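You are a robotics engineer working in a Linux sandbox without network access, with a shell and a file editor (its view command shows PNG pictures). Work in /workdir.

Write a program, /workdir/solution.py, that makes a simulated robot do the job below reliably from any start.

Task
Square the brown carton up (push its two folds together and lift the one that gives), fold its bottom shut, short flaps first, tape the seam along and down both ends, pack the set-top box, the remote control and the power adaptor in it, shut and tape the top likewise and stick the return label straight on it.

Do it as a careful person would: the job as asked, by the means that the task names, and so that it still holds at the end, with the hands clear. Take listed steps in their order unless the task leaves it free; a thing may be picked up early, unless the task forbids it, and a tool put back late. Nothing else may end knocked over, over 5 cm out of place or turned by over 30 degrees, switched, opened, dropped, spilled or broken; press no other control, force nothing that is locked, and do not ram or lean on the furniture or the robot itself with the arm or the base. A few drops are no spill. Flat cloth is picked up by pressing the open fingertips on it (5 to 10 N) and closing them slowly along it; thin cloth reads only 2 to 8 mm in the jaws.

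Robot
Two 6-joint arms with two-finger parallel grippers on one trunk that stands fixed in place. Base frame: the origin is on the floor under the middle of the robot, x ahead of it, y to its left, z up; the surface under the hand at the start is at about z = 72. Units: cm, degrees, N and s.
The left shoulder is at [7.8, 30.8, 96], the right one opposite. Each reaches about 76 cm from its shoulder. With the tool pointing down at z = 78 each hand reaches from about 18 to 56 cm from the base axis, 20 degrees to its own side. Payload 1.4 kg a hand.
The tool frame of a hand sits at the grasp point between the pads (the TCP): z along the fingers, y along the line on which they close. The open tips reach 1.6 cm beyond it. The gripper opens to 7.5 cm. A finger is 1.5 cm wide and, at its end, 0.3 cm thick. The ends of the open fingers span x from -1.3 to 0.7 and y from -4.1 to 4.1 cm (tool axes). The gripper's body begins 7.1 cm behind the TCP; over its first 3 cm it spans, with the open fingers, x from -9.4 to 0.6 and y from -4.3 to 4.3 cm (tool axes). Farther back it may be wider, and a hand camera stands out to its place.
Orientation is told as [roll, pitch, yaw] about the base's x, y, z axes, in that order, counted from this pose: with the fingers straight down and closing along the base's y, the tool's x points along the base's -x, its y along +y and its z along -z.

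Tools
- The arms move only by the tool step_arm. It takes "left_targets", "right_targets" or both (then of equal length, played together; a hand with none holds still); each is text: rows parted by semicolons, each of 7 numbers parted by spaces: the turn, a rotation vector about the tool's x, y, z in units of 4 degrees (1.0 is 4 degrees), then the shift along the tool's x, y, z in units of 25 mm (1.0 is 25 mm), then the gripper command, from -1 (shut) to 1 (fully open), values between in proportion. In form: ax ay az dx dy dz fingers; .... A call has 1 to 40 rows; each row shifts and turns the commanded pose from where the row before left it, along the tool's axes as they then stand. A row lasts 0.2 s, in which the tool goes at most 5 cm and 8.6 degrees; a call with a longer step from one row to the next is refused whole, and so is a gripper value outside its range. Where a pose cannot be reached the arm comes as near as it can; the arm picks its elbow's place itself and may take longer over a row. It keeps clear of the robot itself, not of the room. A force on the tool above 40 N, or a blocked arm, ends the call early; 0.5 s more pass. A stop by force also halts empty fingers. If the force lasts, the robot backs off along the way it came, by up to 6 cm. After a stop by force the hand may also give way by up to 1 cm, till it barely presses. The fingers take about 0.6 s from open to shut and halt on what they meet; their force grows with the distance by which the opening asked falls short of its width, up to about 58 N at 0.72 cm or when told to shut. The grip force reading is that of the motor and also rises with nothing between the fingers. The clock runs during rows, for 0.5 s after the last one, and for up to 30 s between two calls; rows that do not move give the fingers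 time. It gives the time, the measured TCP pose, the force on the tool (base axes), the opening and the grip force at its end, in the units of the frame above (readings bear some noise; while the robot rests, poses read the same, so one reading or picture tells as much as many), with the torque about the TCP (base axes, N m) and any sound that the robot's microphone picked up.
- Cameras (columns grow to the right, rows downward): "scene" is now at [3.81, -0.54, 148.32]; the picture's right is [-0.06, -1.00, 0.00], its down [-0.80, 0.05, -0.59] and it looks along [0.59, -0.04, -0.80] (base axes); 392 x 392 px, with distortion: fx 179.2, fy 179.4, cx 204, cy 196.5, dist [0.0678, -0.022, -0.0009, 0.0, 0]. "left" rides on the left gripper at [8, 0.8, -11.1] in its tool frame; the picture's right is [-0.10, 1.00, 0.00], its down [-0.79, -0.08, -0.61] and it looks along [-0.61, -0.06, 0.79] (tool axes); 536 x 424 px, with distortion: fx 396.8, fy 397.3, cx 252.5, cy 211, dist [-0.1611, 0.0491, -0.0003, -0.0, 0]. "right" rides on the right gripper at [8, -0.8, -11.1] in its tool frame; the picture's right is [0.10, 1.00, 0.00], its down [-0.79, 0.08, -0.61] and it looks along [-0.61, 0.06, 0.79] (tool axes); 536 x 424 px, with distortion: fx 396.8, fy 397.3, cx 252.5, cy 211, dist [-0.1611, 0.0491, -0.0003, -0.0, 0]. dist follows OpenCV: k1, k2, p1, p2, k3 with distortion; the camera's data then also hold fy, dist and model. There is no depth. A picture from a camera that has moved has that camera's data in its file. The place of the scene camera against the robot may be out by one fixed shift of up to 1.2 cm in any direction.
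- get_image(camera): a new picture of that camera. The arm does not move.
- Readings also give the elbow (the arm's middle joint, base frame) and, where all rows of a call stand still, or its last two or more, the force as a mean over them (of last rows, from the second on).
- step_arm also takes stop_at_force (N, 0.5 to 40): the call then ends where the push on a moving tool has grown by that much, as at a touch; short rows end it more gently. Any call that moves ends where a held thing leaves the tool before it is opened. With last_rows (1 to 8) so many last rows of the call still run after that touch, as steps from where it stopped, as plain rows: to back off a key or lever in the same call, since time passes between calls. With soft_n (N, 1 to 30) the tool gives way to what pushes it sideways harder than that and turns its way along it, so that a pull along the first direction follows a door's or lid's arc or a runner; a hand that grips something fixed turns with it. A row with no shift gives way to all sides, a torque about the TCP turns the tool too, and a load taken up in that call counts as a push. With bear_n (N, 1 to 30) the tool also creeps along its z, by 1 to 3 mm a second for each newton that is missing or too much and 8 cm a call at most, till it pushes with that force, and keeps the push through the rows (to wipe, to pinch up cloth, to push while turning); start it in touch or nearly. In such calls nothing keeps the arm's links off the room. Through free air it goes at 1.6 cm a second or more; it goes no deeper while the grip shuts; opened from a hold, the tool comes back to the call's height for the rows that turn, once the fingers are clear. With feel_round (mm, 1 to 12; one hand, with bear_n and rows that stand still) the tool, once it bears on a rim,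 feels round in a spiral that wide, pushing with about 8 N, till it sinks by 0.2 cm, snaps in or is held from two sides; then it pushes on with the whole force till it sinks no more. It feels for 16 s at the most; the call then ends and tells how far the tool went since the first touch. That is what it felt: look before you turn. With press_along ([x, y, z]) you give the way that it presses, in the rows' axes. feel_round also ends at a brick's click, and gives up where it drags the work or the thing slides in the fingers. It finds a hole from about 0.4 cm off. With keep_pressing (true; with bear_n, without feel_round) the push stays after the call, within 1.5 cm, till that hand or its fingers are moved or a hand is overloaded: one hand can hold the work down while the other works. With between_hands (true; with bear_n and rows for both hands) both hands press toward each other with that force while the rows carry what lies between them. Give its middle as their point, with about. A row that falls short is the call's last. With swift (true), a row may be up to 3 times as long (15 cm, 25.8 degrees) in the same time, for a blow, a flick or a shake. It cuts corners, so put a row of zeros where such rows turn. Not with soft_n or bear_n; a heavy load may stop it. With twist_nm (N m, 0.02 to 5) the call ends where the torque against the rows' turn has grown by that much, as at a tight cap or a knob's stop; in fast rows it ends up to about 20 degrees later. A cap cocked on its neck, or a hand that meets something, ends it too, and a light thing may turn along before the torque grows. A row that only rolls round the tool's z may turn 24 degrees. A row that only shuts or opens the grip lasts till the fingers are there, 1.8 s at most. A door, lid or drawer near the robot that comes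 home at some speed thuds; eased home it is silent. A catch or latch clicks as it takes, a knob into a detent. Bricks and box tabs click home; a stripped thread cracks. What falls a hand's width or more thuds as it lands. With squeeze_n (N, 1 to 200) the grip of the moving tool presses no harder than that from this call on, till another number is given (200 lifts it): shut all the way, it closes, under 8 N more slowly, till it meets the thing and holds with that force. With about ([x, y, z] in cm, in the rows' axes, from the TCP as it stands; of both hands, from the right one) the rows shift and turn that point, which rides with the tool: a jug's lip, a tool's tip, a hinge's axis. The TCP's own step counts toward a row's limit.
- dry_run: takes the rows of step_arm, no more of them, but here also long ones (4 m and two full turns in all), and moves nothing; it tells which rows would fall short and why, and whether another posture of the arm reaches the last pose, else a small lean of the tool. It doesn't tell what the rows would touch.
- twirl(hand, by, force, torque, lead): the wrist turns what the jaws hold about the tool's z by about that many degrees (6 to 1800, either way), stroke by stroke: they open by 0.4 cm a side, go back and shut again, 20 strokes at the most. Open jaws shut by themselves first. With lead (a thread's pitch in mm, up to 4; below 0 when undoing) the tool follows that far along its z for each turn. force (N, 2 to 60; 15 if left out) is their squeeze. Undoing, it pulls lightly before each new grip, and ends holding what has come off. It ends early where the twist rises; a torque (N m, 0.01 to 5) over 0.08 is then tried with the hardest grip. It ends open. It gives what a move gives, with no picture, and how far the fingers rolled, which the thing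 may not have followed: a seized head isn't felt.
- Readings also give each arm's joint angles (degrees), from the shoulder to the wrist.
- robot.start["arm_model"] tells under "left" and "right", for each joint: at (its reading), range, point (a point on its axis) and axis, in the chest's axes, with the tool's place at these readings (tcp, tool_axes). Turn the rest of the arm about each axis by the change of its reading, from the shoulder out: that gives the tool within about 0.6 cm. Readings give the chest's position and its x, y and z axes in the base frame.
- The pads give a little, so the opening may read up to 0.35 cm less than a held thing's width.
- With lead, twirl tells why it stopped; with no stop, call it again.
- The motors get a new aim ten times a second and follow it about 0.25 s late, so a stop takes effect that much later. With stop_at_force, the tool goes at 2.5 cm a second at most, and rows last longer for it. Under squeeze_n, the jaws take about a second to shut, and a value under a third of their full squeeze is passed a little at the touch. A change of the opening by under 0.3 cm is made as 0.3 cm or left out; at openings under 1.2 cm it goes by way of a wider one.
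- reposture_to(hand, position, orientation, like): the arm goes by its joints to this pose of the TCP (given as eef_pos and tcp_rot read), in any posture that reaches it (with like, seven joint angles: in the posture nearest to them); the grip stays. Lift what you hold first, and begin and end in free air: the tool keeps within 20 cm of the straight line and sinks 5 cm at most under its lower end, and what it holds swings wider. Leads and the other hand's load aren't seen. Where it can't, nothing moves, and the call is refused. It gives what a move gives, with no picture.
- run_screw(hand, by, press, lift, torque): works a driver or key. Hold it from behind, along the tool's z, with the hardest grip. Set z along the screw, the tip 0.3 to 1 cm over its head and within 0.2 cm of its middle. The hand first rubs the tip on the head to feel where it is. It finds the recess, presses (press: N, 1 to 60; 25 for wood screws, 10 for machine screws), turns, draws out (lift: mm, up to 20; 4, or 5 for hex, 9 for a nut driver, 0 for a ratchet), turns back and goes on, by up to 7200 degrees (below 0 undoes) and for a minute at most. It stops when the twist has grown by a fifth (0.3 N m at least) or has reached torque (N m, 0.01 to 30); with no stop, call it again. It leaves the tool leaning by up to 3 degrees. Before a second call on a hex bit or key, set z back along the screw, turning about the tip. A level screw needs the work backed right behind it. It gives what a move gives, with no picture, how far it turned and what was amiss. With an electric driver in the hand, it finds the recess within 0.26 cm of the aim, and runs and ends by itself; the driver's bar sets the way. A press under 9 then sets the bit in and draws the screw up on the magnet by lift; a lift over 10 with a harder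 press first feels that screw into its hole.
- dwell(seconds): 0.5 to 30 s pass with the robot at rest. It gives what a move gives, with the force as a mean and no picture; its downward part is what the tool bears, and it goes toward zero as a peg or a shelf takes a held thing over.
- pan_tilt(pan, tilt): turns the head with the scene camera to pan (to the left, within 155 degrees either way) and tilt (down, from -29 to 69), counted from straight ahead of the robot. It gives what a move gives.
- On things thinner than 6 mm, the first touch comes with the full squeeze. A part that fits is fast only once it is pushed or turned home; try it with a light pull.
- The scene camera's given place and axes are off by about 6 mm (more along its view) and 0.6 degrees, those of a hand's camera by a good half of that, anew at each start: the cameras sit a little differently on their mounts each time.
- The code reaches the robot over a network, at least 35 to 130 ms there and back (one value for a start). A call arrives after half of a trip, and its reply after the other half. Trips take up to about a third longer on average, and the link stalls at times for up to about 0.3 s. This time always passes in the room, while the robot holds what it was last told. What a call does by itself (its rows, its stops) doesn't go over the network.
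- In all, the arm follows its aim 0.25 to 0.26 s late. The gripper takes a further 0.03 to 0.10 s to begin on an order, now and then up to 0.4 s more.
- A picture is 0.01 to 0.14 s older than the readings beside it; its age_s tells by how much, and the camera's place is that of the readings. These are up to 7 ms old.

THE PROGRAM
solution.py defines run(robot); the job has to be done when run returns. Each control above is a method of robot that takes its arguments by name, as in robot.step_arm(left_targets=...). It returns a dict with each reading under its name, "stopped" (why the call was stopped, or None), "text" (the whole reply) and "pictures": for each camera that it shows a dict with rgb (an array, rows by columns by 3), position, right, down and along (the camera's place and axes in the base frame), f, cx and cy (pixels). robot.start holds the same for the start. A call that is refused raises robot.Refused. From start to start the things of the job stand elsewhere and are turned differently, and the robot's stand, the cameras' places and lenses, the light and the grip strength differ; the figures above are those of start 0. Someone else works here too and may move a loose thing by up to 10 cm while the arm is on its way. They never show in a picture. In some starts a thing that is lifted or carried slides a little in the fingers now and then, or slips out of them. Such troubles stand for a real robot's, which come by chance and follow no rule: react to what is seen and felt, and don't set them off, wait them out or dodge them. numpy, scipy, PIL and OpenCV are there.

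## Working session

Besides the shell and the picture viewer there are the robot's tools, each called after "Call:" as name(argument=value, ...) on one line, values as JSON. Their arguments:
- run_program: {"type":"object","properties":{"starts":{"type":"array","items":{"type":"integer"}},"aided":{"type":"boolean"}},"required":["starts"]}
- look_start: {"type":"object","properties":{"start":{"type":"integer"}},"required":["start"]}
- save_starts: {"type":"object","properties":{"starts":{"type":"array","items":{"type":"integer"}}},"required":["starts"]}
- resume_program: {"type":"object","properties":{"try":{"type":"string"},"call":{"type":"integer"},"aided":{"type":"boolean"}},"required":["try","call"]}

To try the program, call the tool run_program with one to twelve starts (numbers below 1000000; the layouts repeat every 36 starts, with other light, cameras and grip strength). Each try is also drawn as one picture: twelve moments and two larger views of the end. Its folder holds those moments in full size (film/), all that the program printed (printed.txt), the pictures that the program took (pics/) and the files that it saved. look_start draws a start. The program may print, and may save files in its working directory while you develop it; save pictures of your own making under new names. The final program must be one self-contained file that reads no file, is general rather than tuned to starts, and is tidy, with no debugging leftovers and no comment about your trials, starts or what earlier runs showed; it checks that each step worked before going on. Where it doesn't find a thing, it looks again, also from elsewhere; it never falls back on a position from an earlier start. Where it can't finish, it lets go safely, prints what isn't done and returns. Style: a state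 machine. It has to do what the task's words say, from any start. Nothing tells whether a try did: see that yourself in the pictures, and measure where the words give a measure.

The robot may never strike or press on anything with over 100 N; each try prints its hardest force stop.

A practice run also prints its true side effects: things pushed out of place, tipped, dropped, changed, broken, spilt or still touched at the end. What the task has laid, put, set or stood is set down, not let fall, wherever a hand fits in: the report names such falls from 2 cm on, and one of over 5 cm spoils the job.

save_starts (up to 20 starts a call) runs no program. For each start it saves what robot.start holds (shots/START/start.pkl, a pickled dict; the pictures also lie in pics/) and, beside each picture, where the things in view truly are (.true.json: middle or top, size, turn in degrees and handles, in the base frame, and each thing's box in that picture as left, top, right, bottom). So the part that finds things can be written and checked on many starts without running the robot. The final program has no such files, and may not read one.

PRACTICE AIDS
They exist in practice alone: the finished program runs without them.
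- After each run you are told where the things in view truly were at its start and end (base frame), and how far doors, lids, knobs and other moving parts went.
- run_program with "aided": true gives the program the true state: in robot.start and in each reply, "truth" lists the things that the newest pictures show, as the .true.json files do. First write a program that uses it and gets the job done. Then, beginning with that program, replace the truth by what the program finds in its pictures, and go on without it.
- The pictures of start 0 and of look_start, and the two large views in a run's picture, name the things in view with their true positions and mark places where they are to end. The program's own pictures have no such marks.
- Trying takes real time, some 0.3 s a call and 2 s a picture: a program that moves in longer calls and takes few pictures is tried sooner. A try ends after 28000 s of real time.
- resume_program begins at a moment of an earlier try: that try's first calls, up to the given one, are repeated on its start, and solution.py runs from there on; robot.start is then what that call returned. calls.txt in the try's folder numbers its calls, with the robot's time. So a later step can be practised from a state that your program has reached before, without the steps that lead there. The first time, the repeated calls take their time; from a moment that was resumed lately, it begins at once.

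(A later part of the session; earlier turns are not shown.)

Call:
run_program(starts=[20,21,22,23,24,29], aided=true)

```text
start 20: the program ran to its end; ended at 375 s after 247 calls; force stops 0; side effects: none; picture: runs/168_start20/film.png
truly, at the start (base frame, cm): brown carton middle [54.0, -18.7, 72.2], turned -90.0 degrees; set-top box middle [46.5, -0.7, 73.4], turned -4.0 degrees; brown carton inside top [49.8, -18.7, 79.8], turned -90.0 degrees; remote control middle [54.5, 8.3, 73.0], turned 3.0 degrees; power adaptor middle [55.8, -2.2, 73.5], turned -91.0 degrees; return label middle [68.8, 2.8, 79.5], turned -90.0 degrees; brown carton front bottom flap middle [45.4, -18.7, 72.2], turned to 0.0 degrees (shut 90.0, open 0.0); brown carton left bottom flap middle [45.8, -15.2, 72.8], turned to 0.0 degrees (shut 90.0, open 0.0); brown carton back bottom flap middle [45.4, -33.7, 73.1], turned to 0.0 degrees (shut 90.0, open 0.0); brown carton left wall middle [54.0, -15.2, 72.8], turned to 2.0 degrees (shut 90.0, open 0.0); brown carton back wall middle [54.0, -33.7, 73.1], turned to 178.0 degrees (shut 90.0, open 0.0); brown carton left top flap middle [62.2, -15.2, 72.8], turned to 0.0 degrees (shut 90.0, open 0.0); brown carton front top flap middle [62.6, -18.7, 72.2], turned to 0.0 degrees (shut 90.0, open 0.0); brown carton back top flap middle [62.6, -33.7, 73.1], turned to 0.0 degrees (shut 90.0, open 0.0); blue tape gun middle [58.4, -56.8, 74.9], turned 10.0 degrees
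truly, at the end (base frame, cm): set-top box middle [43.4, -56.9, 73.4], turned -2.0 degrees; brown carton inside top [44.3, -21.3, 79.9], turned -85.0 degrees; brown carton right bottom flap middle [42.1, -40.1, 72.4], turned to 0.1 degrees (shut 90.0, open 0.0); brown carton back bottom flap middle [41.4, -36.7, 73.1], turned to 0.3 degrees (shut 90.0, open 0.0); brown carton back wall middle [50.0, -35.8, 73.1], turned to 178.0 degrees (shut 90.0, open 0.0); brown carton front bottom flap middle [39.9, -21.7, 72.2], turned to -0.0 degrees (shut 90.0, open 0.0); brown carton left bottom flap middle [40.0, -18.2, 72.8], turned to 0.4 degrees (shut 90.0, open 0.0)
truly, parts that move: brown carton front bottom flap turns from 90 (shut) to 0 (open) degrees: 0 at the start, -0.1 to 0.3 on the way, -0 at the end; brown carton left bottom flap turns from 90 (shut) to 0 (open) degrees: 0 at the start, -0.1 to 0.5 on the way, 0.4 at the end; brown carton back bottom flap turns from 90 (shut) to 0 (open) degrees: 0 at the start, 0 to 0.6 on the way, 0.3 at the end; brown carton left wall turns from 90 (shut) to 0 (open) degrees: 2 at the start, 2 to 2 on the way, 2 at the end; brown carton back wall turns from 90 (shut) to 0 (open) degrees: 178 at the start, 178 to 178 on the way, 178 at the end; brown carton left top flap turns from 90 (shut) to 0 (open) degrees: 0 at the start, 0 to 0.4 on the way, 0.1 at the end; brown carton front top flap turns from 90 (shut) to 0 (open) degrees: 0 at the start, 0 to 0.1 on the way, 0.1 at the end; brown carton back top flap turns from 90 (shut) to 0 (open) degrees: 0 at the start, 0 to 0.5 on the way, 0.4 at the end
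gauge 0.7 1.1
stow_gun: the tape gun has been moved
40 stow_gun; 54 stow_gun; 79 make_room: flat e[-0.1 -0.1 0.6] w2
make_room: the power adaptor was missed
108 make_room: flat e[-0.1 -0.2 0.6] w2
make_room: the power adaptor was missed
131 make_room: flat e[-0.1 -0.1 0.8] w2
153 make_room: flat e[-0.0 -0.1 1.3] w2
make_room: the carton has not followed the fingers
167 make_room: flat e[-0.0 -0.2 0.7] w2
make_room: the carton has not followed the fingers
183 make_room: flat e[0.0 -0.1 0.4] w2
make_room: the carton has not followed the fingers
200 make_room: flat e[0.0 -0.2 0.9] w2
make_room: the carton has not followed the fingers
217 make_room: flat e[-0.0 -0.2 0.9] w2
make_room: the carton has not followed the fingers
gave up
234 make_room: flat e[0.1 -0.2 1.0] w2
Not done: square the carton up

start 21: the program ran to its end; ended at 575 s after 359 calls; force stops 0; side effects: none; picture: runs/168_start21/film.png
truly, at the start (base frame, cm): brown carton middle [52.1, -21.0, 72.2], turned -73.0 degrees; set-top box middle [44.8, -0.1, 73.4], turned -6.0 degrees; brown carton inside top [48.0, -22.2, 79.8], turned -73.0 degrees; remote control middle [44.2, 10.3, 73.0], turned -160.0 degrees; power adaptor middle [57.4, 0.1, 73.5], turned -74.0 degrees; return label middle [65.2, 0.2, 79.5], turned -93.0 degrees; brown carton left bottom flap middle [43.2, -20.0, 72.8], turned to 0.0 degrees (shut 90.0, open 0.0); brown carton front bottom flap middle [43.8, -23.5, 72.2], turned to 0.0 degrees (shut 90.0, open 0.0); brown carton back bottom flap middle [48.1, -37.9, 73.1], turned to 0.0 degrees (shut 90.0, open 0.0); brown carton left wall middle [51.1, -17.6, 72.8], turned to 2.0 degrees (shut 90.0, open 0.0); brown carton back wall middle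 [56.4, -35.4, 73.1], turned to 178.0 degrees (shut 90.0, open 0.0); brown carton left top flap middle [59.0, -15.3, 72.8], turned to 0.0 degrees (shut 90.0, open 0.0); brown carton front top flap middle [60.3, -18.5, 72.2], turned to 0.0 degrees (shut 90.0, open 0.0); brown carton back top flap middle [64.7, -32.9, 73.1], turned to 0.0 degrees (shut 90.0, open 0.0)
truly, at the end (base frame, cm): set-top box middle [44.7, -57.9, 73.4], turned -1.0 degrees; brown carton inside top [44.8, -18.8, 79.9], turned -85.0 degrees; brown carton right bottom flap middle [42.5, -37.6, 72.4], turned to 0.0 degrees (shut 90.0, open 0.0); brown carton back bottom flap middle [41.8, -34.1, 73.1], turned to 0.3 degrees (shut 90.0, open 0.0); brown carton back wall middle [50.4, -33.3, 73.1], turned to 178.0 degrees (shut 90.0, open 0.0); brown carton front bottom flap middle [40.4, -19.2, 72.2], turned to -0.0 degrees (shut 90.0, open 0.0); blue tape gun middle [57.2, -63.8, 74.9], turned 0.0 degrees
truly, parts that move: brown carton left bottom flap turns from 90 (shut) to 0 (open) degrees: 0 at the start, 0 to 0.5 on the way, 0.4 at the end; brown carton front bottom flap turns from 90 (shut) to 0 (open) degrees: 0 at the start, -0.1 to 0.2 on the way, -0 at the end; brown carton back bottom flap turns from 90 (shut) to 0 (open) degrees: 0 at the start, 0 to 0.6 on the way, 0.3 at the end; brown carton left wall turns from 90 (shut) to 0 (open) degrees: 2 at the start, 2 to 2 on the way, 2 at the end; brown carton back wall turns from 90 (shut) to 0 (open) degrees: 178 at the start, 178 to 178 on the way, 178 at the end; brown carton left top flap turns from 90 (shut) to 0 (open) degrees: 0 at the start, 0 to 0.4 on the way, 0.3 at the end; brown carton front top flap turns from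 90 (shut) to 0 (open) degrees: 0 at the start, 0 to 0.1 on the way, 0.1 at the end; brown carton back top flap turns from 90 (shut) to 0 (open) degrees: 0 at the start, 0 to 0.5 on the way, 0.5 at the end
gauge 0.7 0.1
40 stow_gun; 67 make_room: flat e[-0.0 -0.0 -0.3] w2
96 make_room: flat e[-0.0 -0.0 -0.3] w2
123 make_room: flat e[-0.0 -0.0 -0.3] w2
make_room: the power adaptor has been moved
151 make_room: flat e[-0.0 -0.0 -0.2] w2
163 make_room: flat e[-0.0 -0.0 -0.3] w2
make_room: the power adaptor was missed
190 make_room: flat e[-0.0 -0.0 -0.3] w2
211 make_room: flat e[-0.0 -0.0 -0.3] w2
223 make_room: flat e[-0.0 -0.0 -0.2] w2
249 make_room: flat e[-0.1 0.0 -0.5] w2
make_room: the carton has not followed the fingers
263 make_room: flat e[-0.0 0.0 -0.0] w2
make_room: the carton has not followed the fingers
280 make_room: flat e[-0.1 0.1 0.1] w2
make_room: the carton has not followed the fingers
295 make_room: flat e[-0.1 -0.0 -0.3] w2
make_room: the carton has not followed the fingers
312 make_room: flat e[-0.1 -0.0 -0.5] w2
make_room: the carton has not followed the fingers
329 make_room: flat e[-0.1 -0.1 -0.5] w2
make_room: the carton has not followed the fingers
gave up
346 make_room: flat e[-0.0 0.0 -0.1] w2
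Not done: square the carton up

start 22: the program ran to its end; ended at 379 s after 270 calls; force stops 0; side effects: none; picture: runs/168_start22/film.png
truly, at the start (base frame, cm): brown carton middle [44.1, -27.8, 72.2], turned -67.0 degrees; set-top box middle [34.5, -5.8, 73.4], turned 5.0 degrees; brown carton inside top [40.2, -29.4, 79.8], turned -67.0 degrees; remote control middle [34.2, 5.1, 73.0], turned 175.0 degrees; power adaptor middle [44.1, -5.8, 73.5], turned -91.0 degrees; return label middle [59.7, -3.9, 79.5], turned -108.0 degrees; brown carton front bottom flap middle [36.1, -31.1, 72.2], turned to 0.0 degrees (shut 90.0, open 0.0); brown carton left bottom flap middle [35.1, -27.7, 72.8], turned to 0.0 degrees (shut 90.0, open 0.0); brown carton back bottom flap middle [41.9, -44.9, 73.1], turned to 0.0 degrees (shut 90.0, open 0.0); brown carton left wall middle [42.7, -24.5, 72.8], turned to 2.0 degrees (shut 90.0, open 0.0); brown carton back wall middle [49.8, -41.6, 73.1], turned to 178.0 degrees (shut 90.0, open 0.0); brown carton left top flap middle [50.4, -21.4, 72.8], turned to 0.0 degrees (shut 90.0, open 0.0); brown carton front top flap middle [52.1, -24.5, 72.2], turned to 0.0 degrees (shut 90.0, open 0.0); brown carton back top flap middle [57.8, -38.3, 73.1], turned to 0.0 degrees (shut 90.0, open 0.0); blue tape gun middle [53.0, -58.3, 74.9], turned 9.0 degrees; label feeder middle [62.8, -4.9, 75.7], turned -108.0 degrees
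truly, at the end (base frame, cm): set-top box middle [31.6, -62.1, 73.4], turned 0.0 degrees; remote control middle [34.2, 5.1, 73.0], turned 175.0 degrees; power adaptor middle [46.2, -62.3, 73.5], turned 180.0 degrees; return label middle [59.7, -3.9, 79.5], turned -108.0 degrees; brown carton back bottom flap middle [48.9, -16.3, 93.0], turned to 0.0 degrees (shut 90.0, open 0.0); brown carton front top flap middle [33.7, -14.2, 75.8], turned to 0.2 degrees (shut 90.0, open 0.0); brown carton back wall middle [48.9, -16.3, 84.4], turned to 94.2 degrees (shut 90.0, open 0.0)
truly, parts that move: brown carton front bottom flap turns from 90 (shut) to 0 (open) degrees: 0 at the start, 0 to 0.1 on the way, 0.1 at the end; brown carton left bottom flap turns from 90 (shut) to 0 (open) degrees: 0 at the start, 0 to 0 on the way, 0 at the end; brown carton back bottom flap turns from 90 (shut) to 0 (open) degrees: 0 at the start, 0 to 0 on the way, 0 at the end; brown carton left wall turns from 90 (shut) to 0 (open) degrees: 2 at the start, 2 to 135 on the way, 85.8 at the end; brown carton back wall turns from 90 (shut) to 0 (open) degrees: 178 at the start, 45 to 178 on the way, 94.2 at the end; brown carton left top flap turns from 90 (shut) to 0 (open) degrees: 0 at the start, 0 to 0 on the way, 0 at the end; brown carton front top flap turns from 90 (shut) to 0 (open) degrees: 0 at the start, 0 to 0.3 on the way, 0.2 at the end; brown carton back top flap turns from 90 (shut) to 0 (open) degrees: 0 at the start, 0 to 0.7 on the way, 0.7 at the end
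gauge -0.5 0.5
40 stow_gun; 65 make_room: flat e[0.1 -0.1 -0.3] w2
95 make_room: flat e[0.1 -0.1 -0.2] w2
125 make_room: flat e[0.1 -0.1 0.2] w2
138 make_room: flat e[0.1 -0.1 0.3] w2
140 square: T0 @38,-15,92 e[0.0 -0.2 -0.1 1.3] w93/94 f-,0,0,0
163 tumble: T0 @41,-15,85 e[0.1 -0.2 -4.6 -1.0] w86/95 f-,0,0,0
178 tumble: T1 @41,-15,88 e[0.2 0.0 0.0 2.0] w86/86 f-,0,0,0
fetch_gun: the tape gun has been moved
180 fetch_gun; fetch_gun: the tape gun has been moved
192 fetch_gun; fetch_gun: the tape gun was missed
210 fetch_gun; fetch_gun: the tape gun has been moved
233 fetch_gun; fetch_gun: the tape gun has been moved
245 fetch_gun; fetch_gun: the tape gun has been moved
257 fetch_gun; Not done: shut and tape its bottom

start 23: the program ran to its end; ended at 1420 s after 839 calls; force stops 0; side effects: none; picture: runs/168_start23/film.png
truly, at the start (base frame, cm): brown carton middle [50.6, -16.5, 72.2], turned -88.0 degrees; set-top box middle [44.9, 2.7, 73.4], turned 13.0 degrees; brown carton inside top [46.4, -16.6, 79.8], turned -88.0 degrees; remote control middle [44.5, 15.6, 73.0], turned 15.0 degrees; power adaptor middle [56.2, 3.3, 73.5], turned -94.0 degrees; return label middle [71.0, 5.1, 79.5], turned -84.0 degrees; brown carton front bottom flap middle [42.0, -16.8, 72.2], turned to 0.0 degrees (shut 90.0, open 0.0); brown carton back bottom flap middle [42.5, -31.8, 73.1], turned to 0.0 degrees (shut 90.0, open 0.0); brown carton left bottom flap middle [42.2, -13.3, 72.8], turned to 0.0 degrees (shut 90.0, open 0.0); brown carton back wall middle [51.2, -31.5, 73.1], turned to 178.0 degrees (shut 90.0, open 0.0); brown carton left wall middle [50.5, -13.0, 72.8], turned to 2.0 degrees (shut 90.0, open 0.0); brown carton front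 top flap middle [59.2, -16.2, 72.2], turned to 0.0 degrees (shut 90.0, open 0.0); brown carton left top flap middle [58.7, -12.7, 72.8], turned to 0.0 degrees (shut 90.0, open 0.0); brown carton back top flap middle [59.8, -31.1, 73.1], turned to 0.0 degrees (shut 90.0, open 0.0); blue tape gun middle [57.5, -51.6, 74.9], turned 2.0 degrees
truly, at the end (base frame, cm): return label middle [41.7, -22.3, 82.0], turned -135.0 degrees; brown carton back wall middle [39.2, -25.3, 77.0], turned to 92.6 degrees (shut 90.0, open 0.0); brown carton back top flap middle [42.0, -22.7, 81.8], turned to 90.1 degrees (shut 90.0, open 0.0); brown carton right wall middle [52.2, -28.0, 77.0], turned to 87.4 degrees (shut 90.0, open 0.0); blue tape gun middle [57.8, -51.7, 74.9], turned 2.0 degrees; brown carton left top flap middle [39.7, -14.3, 80.9], turned to 97.5 degrees (shut 90.0, open 0.0); brown carton front top flap middle [47.2, -17.0, 81.8], turned to 90.2 degrees (shut 90.0, open 0.0)
truly, parts that move: brown carton front bottom flap turns from 90 (shut) to 0 (open) degrees: 0 at the start, 0 to 90.6 on the way, 90 at the end; brown carton back bottom flap turns from 90 (shut) to 0 (open) degrees: 0 at the start, -5.7 to 90.4 on the way, 90 at the end; brown carton left bottom flap turns from 90 (shut) to 0 (open) degrees: 0 at the start, 0 to 165.1 on the way, 89.8 at the end; brown carton back wall turns from 90 (shut) to 0 (open) degrees: 178 at the start, 45 to 178 on the way, 92.6 at the end; brown carton left wall turns from 90 (shut) to 0 (open) degrees: 2 at the start, 2 to 135 on the way, 87.4 at the end; brown carton front top flap turns from 90 (shut) to 0 (open) degrees: 0 at the start, -1.1 to 90.5 on the way, 90.2 at the end; brown carton left top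 flap turns from 90 (shut) to 0 (open) degrees: 0 at the start, 0 to 160.4 on the way, 97.5 at the end; brown carton back top flap turns from 90 (shut) to 0 (open) degrees: 0 at the start, -5.1 to 90.5 on the way, 90.1 at the end
gauge 1.1 0.6
40 stow_gun; 61 make_room: flat e[-0.1 -0.0 0.8] w2
92 make_room: flat e[0.0 -0.0 0.8] w2
106 make_room: flat e[0.0 -0.0 0.8] w2
square: a finger has slipped off its fold
108 square: flat e[-0.1 1.4 2.0] w2
129 square: T0 @51,-16,96 e[-0.1 0.2 -0.1 0.9] w93/94 f-,0,-,0
154 tumble: T0 @47,-15,85 e[-0.1 0.4 -4.6 -1.6] w86/93 f-,0,0,-
168 tumble: T1 @47,-15,88 e[-0.1 0.2 0.0 1.3] w86/85 f-,0,0,-
170 fetch_gun; lag-2.5..-0.0>152 198 fold_short: T1 @47,-15,89 e[0.4 0.6 0.0 4.6] w87/90 f-,99,0,-
lag-1.1..0.4>90 lag-1.4..0.8>90 a long flap does not go down
225 fold_long: T1 @43,-14,153 e[-0.8 0.2 0.0 3.0] w87/90 f100,94,53,-
lag-0.7..-0.1>90 275 fold_long: T1 @47,-17,137 e[-0.5 0.2 0.0 2.4] w87/90 f100,94,53,-
b0.2 b-0.3 b-1.2 #391 snap; 314 tape: T1 @48,-17,135 e[0.1 1.8 0.0 -3.3] w87/90 f100,94,90,90
394 check_tape: T1 @47,-19,140 e[-0.2 -0.1 0.0 2.6] w87/90 f100,94,90,90
402 tumble: T1 @51,-15,95 e[-0.3 0.3 4.7 1.0] w87/90 f-,-,-,-
434 tumble: T2 @45,-15,85 e[-0.0 0.2 2.8 3.0] w87/90 f-,-0,-,1
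447 tumble: T3 @45,-15,85 e[-0.0 0.1 0.2 2.9] w87/90 f-,-0,-,1
449 pack: T3 @45,-15,85 e[1.0 -0.1 0.2 2.6] w87/90 f-0,-0,-0,0 set[-0.6 -3.0 2.1 -2]
477 pack: T3 @44,-15,86 e[0.2 0.0 0.2 3.6] w87/90 f-0,-0,-0,0 set[-0.5 -2.8 2.1 -2] rem[0.0 4.1 1.7 -2]
530 pack: T3 @44,-15,85 e[0.1 -0.1 0.2 2.8] w87/90 f-0,-0,-0,0 set[-0.4 -2.7 2.1 -1] rem[0.2 4.2 1.7 -1] pow[0.6 -3.0 5.0 89]
581 pack: T3 @44,-15,85 e[0.1 -0.0 0.2 2.8] w87/90 f-,-0,-,0 set[-0.4 -2.7 2.1 -1] rem[0.2 4.2 1.7 -1] pow[0.6 -3.0 5.0 89]
lag-1.9..-0.2>152 582 fold_short: T3 @44,-15,87 e[-0.0 0.1 0.2 4.9] w87/90 f-,95,-,0
lag-0.8..-0.0>90 lag-0.8..0.1>90 609 fold_long: T3 @45,-19,135 e[-0.5 0.2 0.2 2.2] w88/90 f98,95,53,53
b0.3 b-0.2 b-0.4 #747 snap, rip; #748 snap; 672 tape: T3 @46,-19,134 e[-0.2 0.2 0.2 1.1] w87/90 f98,95,90,90
751 check_tape: T3 @46,-19,135 e[-0.0 -0.1 0.2 2.2] w87/90 f98,95,90,90
761 peel; 777 stick; 796 press: L[0.2 -3.8 5.0] y2 t0
816 return_gun; The carton is packed, taped and labelled.

start 24: the program ran to its end; ended at 1329 s after 810 calls; force stops 0; side effects: none; picture: runs/168_start24/film.png
truly, at the start (base frame, cm): brown carton middle [49.0, -8.7, 72.2], turned -90.0 degrees; set-top box middle [36.3, 9.4, 73.4], turned 74.0 degrees; brown carton inside top [44.8, -8.7, 79.8], turned -90.0 degrees; remote control middle [53.2, 23.3, 73.0], turned 175.0 degrees; power adaptor middle [54.4, 12.1, 73.5], turned -7.0 degrees; return label middle [63.8, 12.8, 79.5], turned -90.0 degrees; brown carton back bottom flap middle [40.4, -23.7, 73.1], turned to 0.0 degrees (shut 90.0, open 0.0); brown carton front bottom flap middle [40.4, -8.7, 72.2], turned to 0.0 degrees (shut 90.0, open 0.0); brown carton left bottom flap middle [40.8, -5.2, 72.8],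 turned to 0.0 degrees (shut 90.0, open 0.0); brown carton back wall middle [49.0, -23.7, 73.1], turned to 178.0 degrees (shut 90.0, open 0.0); brown carton left wall middle [49.0, -5.2, 72.8], turned to 2.0 degrees (shut 90.0, open 0.0); brown carton back top flap middle [57.6, -23.7, 73.1], turned to 0.0 degrees (shut 90.0, open 0.0); brown carton front top flap middle [57.6, -8.7, 72.2], turned to 0.0 degrees (shut 90.0, open 0.0); brown carton left top flap middle [57.2, -5.2, 72.8], turned to 0.0 degrees (shut 90.0, open 0.0); blue tape gun middle [53.4, -46.8, 74.9], turned 10.0 degrees; label feeder middle [67.1, 12.8, 75.7], turned -90.0 degrees
truly, at the end (base frame, cm): return label middle [40.1, -22.5, 82.0], turned -135.0 degrees; brown carton back wall middle [38.1, -25.5, 77.0], turned to 92.6 degrees (shut 90.0, open 0.0); brown carton back top flap middle [40.8, -22.8, 81.8], turned to 90.2 degrees (shut 90.0, open 0.0); blue tape gun middle [53.1, -46.0, 74.9], turned 14.0 degrees; brown carton right wall middle [51.2, -27.8, 77.0], turned to 87.4 degrees (shut 90.0, open 0.0); brown carton left top flap middle [38.1, -14.5, 80.6], turned to 101.8 degrees (shut 90.0, open 0.0); brown carton front top flap middle [45.8, -16.9, 81.8], turned to 90.5 degrees (shut 90.0, open 0.0)
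truly, parts that move: brown carton back bottom flap turns from 90 (shut) to 0 (open) degrees: 0 at the start, 0 to 90.5 on the way, 90 at the end; brown carton front bottom flap turns from 90 (shut) to 0 (open) degrees: 0 at the start, 0 to 90.5 on the way, 90 at the end; brown carton left bottom flap turns from 90 (shut) to 0 (open) degrees: 0 at the start, 0 to 159.8 on the way, 89.8 at the end; brown carton back wall turns from 90 (shut) to 0 (open) degrees: 178 at the start, 45 to 178 on the way, 92.6 at the end; brown carton left wall turns from 90 (shut) to 0 (open) degrees: 2 at the start, 2 to 135 on the way, 87.4 at the end; brown carton back top flap turns from 90 (shut) to 0 (open) degrees: 0 at the start, -3.4 to 90.5 on the way, 90.2 at the end; brown carton front top flap turns from 90 (shut) to 0 (open) degrees: 0 at the start, -0.2 to 90.6 on the way, 90.5 at the end; brown carton left top flap turns from 90 (shut) to 0 (open) degrees: 0 at the start, -0.3 to 167.2 on the way, 101.8 at the end
gauge 1.5 0.9
40 stow_gun; 62 make_room: flat e[0.1 -0.1 -0.1] w2
76 make_room: flat e[0.1 -0.1 0.1] w2
square: a finger has slipped off its fold
78 square: flat e[0.2 1.9 0.0] w2
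98 square: T0 @45,-14,91 e[0.1 -0.4 -0.1 0.8] w93/95 f-,0,-,0
122 tumble: T0 @45,-15,85 e[0.4 -0.1 -4.6 1.3] w90/94 f-,0,0,0
137 tumble: T1 @45,-15,86 e[0.1 -0.2 0.0 2.7] w90/88 f-,0,0,0
139 fetch_gun; lag-1.7..-0.4>152 168 fold_short: T1 @44,-15,85 e[0.2 0.0 0.0 1.6] w89/90 f-,98,0,0
lag-0.5..0.4>90 lag-0.9..0.1>90 194 fold_long: T1 @44,-17,137 e[-0.4 0.1 0.0 2.3] w87/90 f97,97,53,53
b-0.0 b-0.2 b-0.8 #338 snap; 246 tape: T1 @46,-17,135 e[0.4 1.0 0.0 -0.7] w87/90 f97,97,90,90
341 check_tape: T1 @45,-18,139 e[0.0 -0.5 0.0 3.6] w87/90 f97,97,90,90
351 tumble: T1 @45,-15,95 e[-2.6 -0.5 4.7 -3.6] w87/90 f-,96,-,-
383 tumble: T2 @45,-15,85 e[-0.5 -0.1 2.8 1.3] w87/90 f-,1,-,1
398 tumble: T3 @45,-15,87 e[-0.1 -0.0 0.2 3.5] w87/90 f-,1,-,1
400 pack: T3 @45,-15,86 e[1.5 -0.4 0.2 1.5] w87/90 f-0,1,-0,0 set[-0.2 -3.6 2.1 -2]
453 pack: T3 @44,-15,87 e[0.2 -0.1 0.2 2.9] w87/90 f-0,1,-0,0 set[-0.5 -2.9 2.1 2] rem[0.4 4.0 1.7 -2]
503 pack: T3 @44,-15,88 e[0.0 -0.0 0.2 3.8] w87/90 f-0,1,-0,-0 set[-0.6 -2.7 2.1 1] rem[0.2 4.2 1.7 -3] pow[0.8 -1.5 5.0 89]
553 pack: T3 @44,-15,88 e[0.0 -0.0 0.2 3.8] w87/90 f-,1,-,-0 set[-0.6 -2.7 2.1 1] rem[0.2 4.2 1.7 -3] pow[0.8 -1.5 5.0 89]
lag-2.2..-0.0>152 554 fold_short: T3 @44,-15,89 e[-0.3 0.1 0.2 4.3] w87/90 f-,95,-,-0
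lag-0.8..0.1>90 lag-0.7..-0.0>90 579 fold_long: T3 @44,-19,137 e[-0.5 0.0 0.2 2.3] w88/90 f102,95,54,53
b-0.2 b-0.5 b-0.7 #716 snap; 641 tape: T3 @45,-19,136 e[0.3 0.2 0.2 1.3] w87/90 f102,95,91,90
719 check_tape: T3 @45,-19,137 e[-0.0 -0.1 0.2 1.7] w87/90 f102,95,91,90
728 peel; 746 stick; 766 press: L[0.4 -4.1 5.0] y0 t0
783 return_gun; The carton is packed, taped and labelled.

start 29: the program ran to its end; ended at 1327 s after 835 calls; force stops 1, the hardest at 40 N; side effects: none; picture: runs/168_start29/film.png
truly, at the start (base frame, cm): brown carton middle [46.7, -8.4, 72.2], turned -61.0 degrees; set-top box middle [38.8, 9.3, 73.4], turned 11.0 degrees; brown carton inside top [43.0, -10.4, 79.8], turned -61.0 degrees; remote control middle [39.4, 21.5, 73.0], turned 173.0 degrees; power adaptor middle [52.4, 15.6, 73.5], turned -171.0 degrees; return label middle [64.0, 12.4, 79.5], turned -111.0 degrees; brown carton left bottom flap middle [37.8, -9.3, 72.8], turned to 0.0 degrees (shut 90.0, open 0.0); brown carton front bottom flap middle [39.2, -12.5, 72.2], turned to 0.0 degrees (shut 90.0, open 0.0); brown carton left wall middle [45.0, -5.3, 72.8], turned to 2.0 degrees (shut 90.0, open 0.0); brown carton back bottom flap middle [46.4, -25.6, 73.1], turned to 0.0 degrees (shut 90.0, open 0.0); brown carton left top flap middle [52.2, -1.3, 72.8], turned to 0.0 degrees (shut 90.0, open 0.0); brown carton back wall middle [54.0, -21.5, 73.1], turned to 178.0 degrees (shut 90.0, open 0.0); brown carton front top flap middle [54.3, -4.2, 72.2], turned to 0.0 degrees (shut 90.0, open 0.0); label feeder middle [67.1, 11.2, 75.7], turned -111.0 degrees; brown carton back top flap middle [61.5, -17.3, 73.1], turned to 0.0 degrees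 (shut 90.0, open 0.0)
truly, at the end (base frame, cm): brown carton middle [49.6, -13.4, 77.0], turned -46.0 degrees; return label middle [41.5, -22.0, 82.0], turned -134.0 degrees; brown carton back wall middle [38.9, -24.5, 77.0], turned to 92.4 degrees (shut 90.0, open 0.0); brown carton back top flap middle [41.6, -21.8, 81.8], turned to 90.2 degrees (shut 90.0, open 0.0); brown carton left top flap middle [39.2, -13.5, 80.7], turned to 100.6 degrees (shut 90.0, open 0.0); brown carton front top flap middle [46.8, -16.1, 81.8], turned to 90.4 degrees (shut 90.0, open 0.0); blue tape gun middle [59.1, -41.6, 74.9], turned 18.0 degrees
truly, parts that move: brown carton left bottom flap turns from 90 (shut) to 0 (open) degrees: 0 at the start, 0 to 164.2 on the way, 89.8 at the end; brown carton front bottom flap turns from 90 (shut) to 0 (open) degrees: 0 at the start, 0 to 90.6 on the way, 90 at the end; brown carton left wall turns from 90 (shut) to 0 (open) degrees: 2 at the start, 2 to 135 on the way, 87.6 at the end; brown carton back bottom flap turns from 90 (shut) to 0 (open) degrees: 0 at the start, 0 to 90.4 on the way, 90 at the end; brown carton left top flap turns from 90 (shut) to 0 (open) degrees: 0 at the start, 0 to 165.3 on the way, 100.6 at the end; brown carton back wall turns from 90 (shut) to 0 (open) degrees: 178 at the start, 45 to 178 on the way, 92.4 at the end; brown carton front top flap turns from 90 (shut) to 0 (open) degrees: 0 at the start, -3.1 to 90.6 on the way, 90.4 at the end; brown carton back top flap turns from 90 (shut) to 0 (open) degrees: 0 at the start, -3.7 to 90.5 on the way, 90.2 at the end
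gauge 0.9 -0.5
40 stow_gun; 61 make_room: flat e[0.1 0.1 -0.1] w2
75 make_room: flat e[0.1 0.1 -0.1] w2
77 square: T0 @44,-12,93 e[0.1 -0.1 -0.1 0.4] w93/94 f-,0,-,0
101 tumble: T0 @45,-15,85 e[0.6 -0.1 -4.6 -4.4] w84/95 f-,0,0,0
116 tumble: T1 @45,-15,92 e[0.2 -0.1 0.0 2.4] w84/82 f-,0,0,0
118 fetch_gun; lag-2.2..0.0>152 142 fold_short: T1 @45,-15,90 e[0.5 0.5 0.0 2.6] w88/90 f-,93,0,0
lag-1.0..0.2>90 lag-0.9..0.0>90 166 fold_long: T1 @44,-17,137 e[-0.6 0.1 0.0 2.3] w88/90 f100,93,53,53
b0.4 b0.3 b-0.2 #306 snap; 229 tape: T1 @45,-17,134 e[0.3 0.5 0.0 -1.1] w88/90 f100,93,90,90
309 check_tape: T1 @45,-18,139 e[-0.0 -0.3 0.0 3.9] w88/90 f100,93,90,90
318 tumble: T1 @45,-15,95 e[0.6 -0.2 4.7 -1.3] w88/90 f-,92,-,-
345 tumble: T2 @45,-15,85 e[0.8 -0.3 2.8 0.8] w88/90 f-,0,-,1
361 tumble: T3 @44,-15,87 e[0.1 -0.0 0.2 2.6] w88/90 f-,0,-,1
363 pack: T3 @44,-15,87 e[-0.1 0.0 0.2 3.0] w88/90 f-0,0,-1,1 set[0.6 -2.2 2.1 -2]
424 pack: T3 @45,-15,86 e[0.4 -0.1 0.2 2.2] w88/90 f-0,0,-1,1 set[0.5 -3.2 2.1 1] rem[0.0 3.7 1.7 -0]
pack: the power adaptor is not to be seen
473 pack: T3 @44,-15,87 e[0.1 -0.1 0.2 2.5] w88/90 f-,0,-,1 rem[-0.0 3.9 1.7 -1]
515 pack: T3 @44,-15,87 e[0.2 -0.1 0.2 2.5] w88/90 f-0,0,-1,1 set[0.5 -3.1 2.1 0] rem[0.0 3.8 1.7 -1] pow[0.7 -3.4 5.0 -89]
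565 pack: T3 @44,-15,87 e[0.2 -0.1 0.2 2.5] w88/90 f-,0,-,1 set[0.5 -3.1 2.1 0] rem[0.0 3.8 1.7 -1] pow[0.7 -3.4 5.0 -89]
lag-2.5..0.0>152 566 fold_short: T3 @44,-15,87 e[-0.1 0.0 0.2 3.2] w88/90 f-,96,-,1
lag-0.8..0.0>90 lag-0.7..-0.0>90 588 fold_long: T3 @45,-19,135 e[-0.6 0.3 0.2 2.0] w88/90 f101,96,53,53
b0.6 b0.1 b-0.2 #712 snap; 633 tape: T3 @45,-19,133 e[-0.2 0.7 0.2 -0.0] w88/90 f101,96,91,90
715 check_tape: T3 @45,-20,135 e[0.1 -0.1 0.2 2.1] w88/90 f101,96,91,90
STOP 736 F -3.4 3.0 2.0 / 1.1 -0.1 -0.1 row 1 (left hand): force at 40 N
723 peel; 738 stick; 753 peel; 771 stick; 788 press: L[-0.3 -4.0 5.0] y2 t0
806 return_gun; The carton is packed, taped and labelled.
```

```bash
cd /workdir && sed -n 1,53p src/plans.py; sed -n 84,250p src/plans.py
```

```text
# ---------------------------------------------------------------- choosing places and postures

STATION = vec(45, -15, 0)


class Planner(Bench):
    """Chooses places for the things and postures for the hands; each plan ends with the room that it leaves."""

    def frames(self, options, trials, blocks, enough=1.2, girth=0.0):
        """For each hand the first tool frame with enough room, else the best.

        trials(hand, R) lists the aims of a move, each with the blocks that the fingertips touch then; girth keeps the arms farther apart."""
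        chosen, stands, least = {}, itertools.repeat(None), np.inf
        for hand, frames in options.items():
            chosen[hand], spare = best_of(frames, lambda R: (room(hand, aim, blocks, touched, other=other)
                                                             for (aim, touched), other in zip(trials(hand, R), stands)), enough)
            stands, least = [arm_balls(hand, aim) + (0, 0, 0, girth) for aim, _ in trials(hand, chosen[hand])], min(least, spare)
        return chosen, least

    def space(self, thing, place):
        """How far a thing would stay from the others at a place."""
        return clearance(place.balls(), [STAND, *self.reserved, *self.others(thing)])

    def places(self, thing, xs, ys, yaws, cost, gap, real=None):
        """The free ones of some places for a thing, the cheapest first."""
        places = sorted((thing.but(at=vec(x, y, 0), yaw=yaw) for x in xs for y in ys for yaw in yaws), key=cost)
        return (place for place in places if self.table.inside(place.at) > place.footing and self.space(real or thing, place) >= gap)

    def plan_squaring(self, flat):
        """The pitches of the hands that square a flat carton up."""
        blocks, along = self.obstacles(self.carton)[1:], heading(flat.yaw)

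        def spares(hand, pitch):
            stops = ((2, 1.3, 0), (2, 0, 0), (2, 1.3, 5), *([(2, 13.5, 6)] if hand == "left" else [(70, 0, 0), (100, 0, 0), (146, 0, 0)]))
            for angle, off, up in stops:
                aim = squaring_aim(hand, flat, pitch, angle).but(up * Z - SIDE[hand] * off * along)
                yield min(room(hand, aim, blocks), hand_balls(aim, 3)[:, 2].min() - TABLE + 0.5, margin(hand, aim) / 10 - 0.5)

        found = {hand: best_of((10, 20, 30, 0), lambda pitch: spares(hand, pitch), 2.0) for hand in SIDE}
        return {hand: pitch for hand, (pitch, _) in found.items()}, min(clearance(leaning_wall(flat).balls(), blocks), *(s for _, s in found.values()))

    def plan_drag(self, thing, goal, points, first=0.0):
        """points tells where each hand touches the thing, first at which share of the way they come down."""
        def trials(hand, R):
            slab = Block.between((0, -200, 0), (200, 200, thing.height + points[hand][2]))
            for share, up in ((first, 0), (1, 0), (0.5, 0), (first, 5), (1, 5)):
                yield dragging_aim(thing.towards(goal, share), points[hand], R, up), [slab, *thing.blocks() * (share < 0)]

        options = {hand: postures(hand, thing.at, range(8, 76, 8), (0, 45, -45)) for hand in points}
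        return self.frames(options, trials, self.obstacles(thing)[1:], girth=7)

            wall = Block(hinge - 6.2 * Z - out, (2, carton.WIDTH if k < 2 else carton.LENGTH, 10), turn(Z, bearing(out)))
            standing = [flap_block(carton, j, -8, False) for j in (2, 3) if k < 2]
            for angle in (145 if k < 2 else 92, 0, 45, 80):
                yield flap_aim(carton, k, R, angle), [flap_block(carton, k, angle, True), wall, *standing]
            yield flap_aim(carton, k, R, 0, 2.5).but(3 * Z), [flap_block(carton, k, 0, True), *standing]
            if k >= 2:
                yield flap_aim(carton, k, R, 6, inset=2.2), [flap_block(carton, k, 6, True), wall]

        def frames(hand, k):
            hinge, out, _ = carton.hinge(k)
            if k < 2:
                return [axes(leaning(out, lean, -carton.away, pitch), -carton.away) for pitch in (19, 15, 24, 29) for lean in (9, 5, 14)]
            return [R for R in postures(hand, hinge, range(20, 70, 7), (0, 30, -30, 60, -60, 90, -90)) if -0.85 < R[:, 2] @ out / -R[2, 2] < -0.3]

        return self.frames({hand: frames(hand, k) for hand, k in flaps.items()}, trials, self.obstacles(self.carton), 0.7 if flaps is SHORT_FLAPS else 1.2)

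    def plan_taping(self, carton):
        """The left hand's frames while it straddles the seam and while it steadies the carton.

        The robot refuses commands that bring the right palm near the left arm's links, so these are kept well apart."""
        blocks, body = self.obstacles(self.carton, self.gun), [carton.body()]
        gun = Grasp("right", *next(self.gun.holds())).load(self.gun)
        first, second = ([roller_aim(carton, *row) for row in rows] for rows in ((TAPE_START[0], *TAPE_UP[::2], TAPE_OVER[1], *TAPE_ON), TAPE_DOWN + TAPE_OFF))
        gun_room = min(min(room("right", aim, blocks, held=gun.balls), room("right", aim, body)) for aim in first + second)
        if gun_room < -1:
            return None, None, gun_room
        start, middle, *stands = (arm_balls("right", aim, gun.balls) for aim in (first[0], first[-1], *second[::2], second[-2]))
        palms = np.concatenate([placed(HAND_BODY, *arm_pose("right", commanded_angles("right", aim.but(2.2 * carton.away), gun)))
                                for aim in second[1:len(TAPE_DOWN)]])

        def straddling(R):
            for up, stand in ((0.5, middle), (7, start), (4, middle)):
                yield room("left", straddle_aim(carton, R, up), blocks, body, other=stand)

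        def steadying(R):
            for back, stand in ((5, middle), *((0.3, stand) for stand in stands)):
                yield room("left", steady_aim(carton, R, back), blocks, body, other=stand, ease=7)
            yield 0.5 * apart(palms, link_balls("left", commanded_angles("left", steady_aim(carton, R, 0, 16)))) - 4.6

        options = [axes(leaning(carton.along, pitch, carton.away, side), carton.along) for side in (0, 8, -8) for pitch in (42, 50, 58)]
        straddle, straddle_room = best_of(options, straddling, 1.0)
        steady, steady_room = best_of(postures("left", carton.rim, range(36, 76, 8), (0, 30, -30, 60, -60, 90, -90)), steadying, 1.2)
        return straddle, steady, min(gun_room, straddle_room, steady_room)

    def plan_labelling(self, carton):
        """The left hand's frames for peeling and for laying, the label's place across the carton, the right hand's frame."""
        blocks, body = self.obstacles(self.carton), [carton.body()]
        round_feeder = self.obstacles(self.carton, self.feeder) + body

        def left_room(option):
            slant, peeling, side, laying, across = option
            for back, gap in ((9.5, 0), (0, 2.5), (5, 2.5)):
                yield room("left", peeling_aim(self.feeder, pinch_frame(side, slant, peeling), back, gap), round_feeder)
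            for up, back in ((0.6, 0), (7, 0), (3, 5)):
                yield room("left", laying_aim(label_place(carton, across), pinch_frame(side, slant, laying), up, 0, back), blocks, body)

        options = itertools.product((0, -20, -40), (15, 22, 8, 30), (1, -1), (28, 34), (-3.7, 3.7))
        (slant, peeling, side, laying, across), first = best_of(options, left_room, 0.8)
        label, laying = label_place(carton, across), pinch_frame(side, slant, laying)
        left = arm_balls("left", laying_aim(label, laying, 1))
        pressing, second = best_of(postures("right", carton.rim, range(8, 50, 8), (0, 45, -45) if first > 0 else (0,)),
                                   lambda R: (room("right", dab_aim(label, R, along, 0, up), blocks, body, other=other)
                                              for along, up, other in ((0.5, 0, left), (-4.5, 0, None), (4.5, 0, left), (6, 6, left))), 1.0)
        return pinch_frame(side, slant, peeling), laying, across, pressing, min(first, second)

    def home_room(self, carton):
        """The room for laying the gun back where it was, beside the carton."""
        blocks, home = self.obstacles(self.carton, self.gun)[1:] + carton.blocks(), self.gun_home
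        return min(clearance(home.balls(), carton.blocks()) - 1.5,
                   max(room("right", Grasp("right", *hold).aim(home, 5), blocks) for hold in home.holds()))

    def grasp_room(self, grasp, thing, place, more=()):
        """The room for a hand that takes a thing at a place, or leaves it there."""
        blocks, gap = [*self.obstacles(thing)[1:], *more], grasp.gap
        spare = room(grasp.hand, grasp.aim(place, gap), blocks, [TABLE_TOP] * (thing is self.gun))
        return spare if spare < 0 else min(spare, room(grasp.hand, grasp.hover(place, gap), blocks))

    def pinches(self, thing):
        """The grasps that reach a thing where it lies; tight ones only for want of others."""
        for holds in (thing.holds(), thing.tight_holds()):
            grasps = [grasp for grasp in (Grasp(hand, *hold) for hold in holds for hand in thing.hands) if self.grasp_room(grasp, thing, thing) > 0.3]
            if grasps:
                break
        return grasps

    def plan_relay(self, thing, wanted, ideal):
        """A grasp that reaches a thing, and a place from which one of the wanted grasps can then take it."""
        firsts = self.pinches(thing)

        def cost(place):
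            return norm((place.at - ideal) * (0.5, 1, 0)) + abs(wrap(place.yaw - thing.yaw)) / 8

        def best_grasp(grasps, place, enough, more=()):
            return best_of(grasps, lambda grasp: [self.grasp_room(grasp, thing, place, more)], enough)

        def spares(place):
            yield min(max(grasp.reach - norm(level(place.at - shoulder(grasp.hand))) for grasp in grasps) for grasps in (firsts, wanted))
            yield 0.3 * self.space(thing, place)
            yield best_grasp(wanted, place, 1.2, self.reserved)[1]
            yield 2 * best_grasp(firsts, place, 0.6)[1]

        if not firsts or not wanted:
            return None
        xs = np.arange(max(26, self.table.front + 4.5), 70, 3)
        place, _ = best_of(self.places(thing, xs, np.arange(-72, 12, 2), range(-180, 180, 15), cost, 1), spares, 1.2, 0.3)
        return place and (best_grasp(firsts, place, 0.6)[0], place)

    def plan_nudge(self, item):
        """The nearest place where an item could be pinched, and the hand that can push it there."""
        grasps = [Grasp(hand, *hold) for hold in item.holds() for hand in SIDE if abs(hold[1][2, 1]) < 0.05]

        def spares(option):
            place, hand = option
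            yield max(self.grasp_room(grasp, item, place) for grasp in grasps)
            yield 0.5 + min(self.space(item, item.towards(place, share)) + 2 * (share < 0.3) for share in np.linspace(0.1, 1, 10))
            yield self.plan_drag(item, *nudge(item, place, hand))[1]

        hands = [hand for hand in SIDE if norm(level(item.at - shoulder(hand))) < 76]
        places = self.places(item, np.arange(26, 66, 3), np.arange(-60, 28, 3), [item.yaw], lambda place: norm(place.at - item.at), 2)
        return best_of(itertools.islice(((place, hand) for place in places if norm(place.at - item.at) > 3 for hand in hands), 300), spares, 1.0, -0.3)

    def work_place(self):
        """The upright, open carton where it will stand for packing."""
        x = max(43, self.table.front + 11)
        return Carton(vec(x, 0.6 * x - 43, 0), 90).but(tumbles=3)

    def alone(self, item):
        """The bench without the other items."""
        bench = copy.copy(self)
        bench.items = [item]
        return bench

    def shut_in(self, item):
        """Whether no hand could get round an item with the carton at its work place."""
        later = self.alone(item)
        later.carton = self.work_place().but(known=True, LENGTH=Carton.LENGTH + 3, WIDTH=Carton.WIDTH + 3)
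        return not any(grasp.width == item.width for grasp in later.pinches(item))

    def plan_packing(self, item, grasp, carton):
        """The item's place in the carton and the hand's lean there."""
        shifts, across, up, yaw, lean = item.berth
        places = [packed(item, carton, along, across, TABLE + 0.7 + up, yaw + flip) for along in shifts for flip in (0, 180)]
        blocks = self.obstacles(self.carton, item)[1:] + carton_walls(carton)
        place, spare = best_of(places, lambda place: (room(grasp.hand, aim, blocks) for aim in packing_way(grasp, place, carton, lean)[::-1]), 0.9)
        return place, lean, spare

    def packing_grasps(self, item, carton):
        """The grasps with which an item can be lowered into the carton."""
        grasps = [Grasp(hand, *hold) for hold in item.holds(12) for hand in SIDE]
        spares = [self.plan_packing(item, grasp, carton)[2] for grasp in grasps]
        return [grasp for grasp, spare in zip(grasps, spares) if spare > min(0.3, max(spares) - 0.3)], max(spares)

    def plan_station(self, carton, yaws, spare):
        """A place near the middle of the work area where a step has room and to which the carton can be led."""
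        def cost(place):
            return norm(place.at - STATION) + abs(place.yaw - yaws[0]) / 3

        def spares(place):
            yield self.plan_clamp(self.carton, place)[1] + 0.3
            yield spare(place)

        places = self.places(carton, np.arange(39, 56, 2), np.arange(-35, -6, 2), yaws, cost, 0.8, self.carton)
        near = best_of(itertools.islice(places, 30), spares, 0.7)
        if near[1] >= 0.45:
            return near
        far = best_of(itertools.islice(places, 220), spares, 0.45, near[1])
        return near if far[0] is None else far
```

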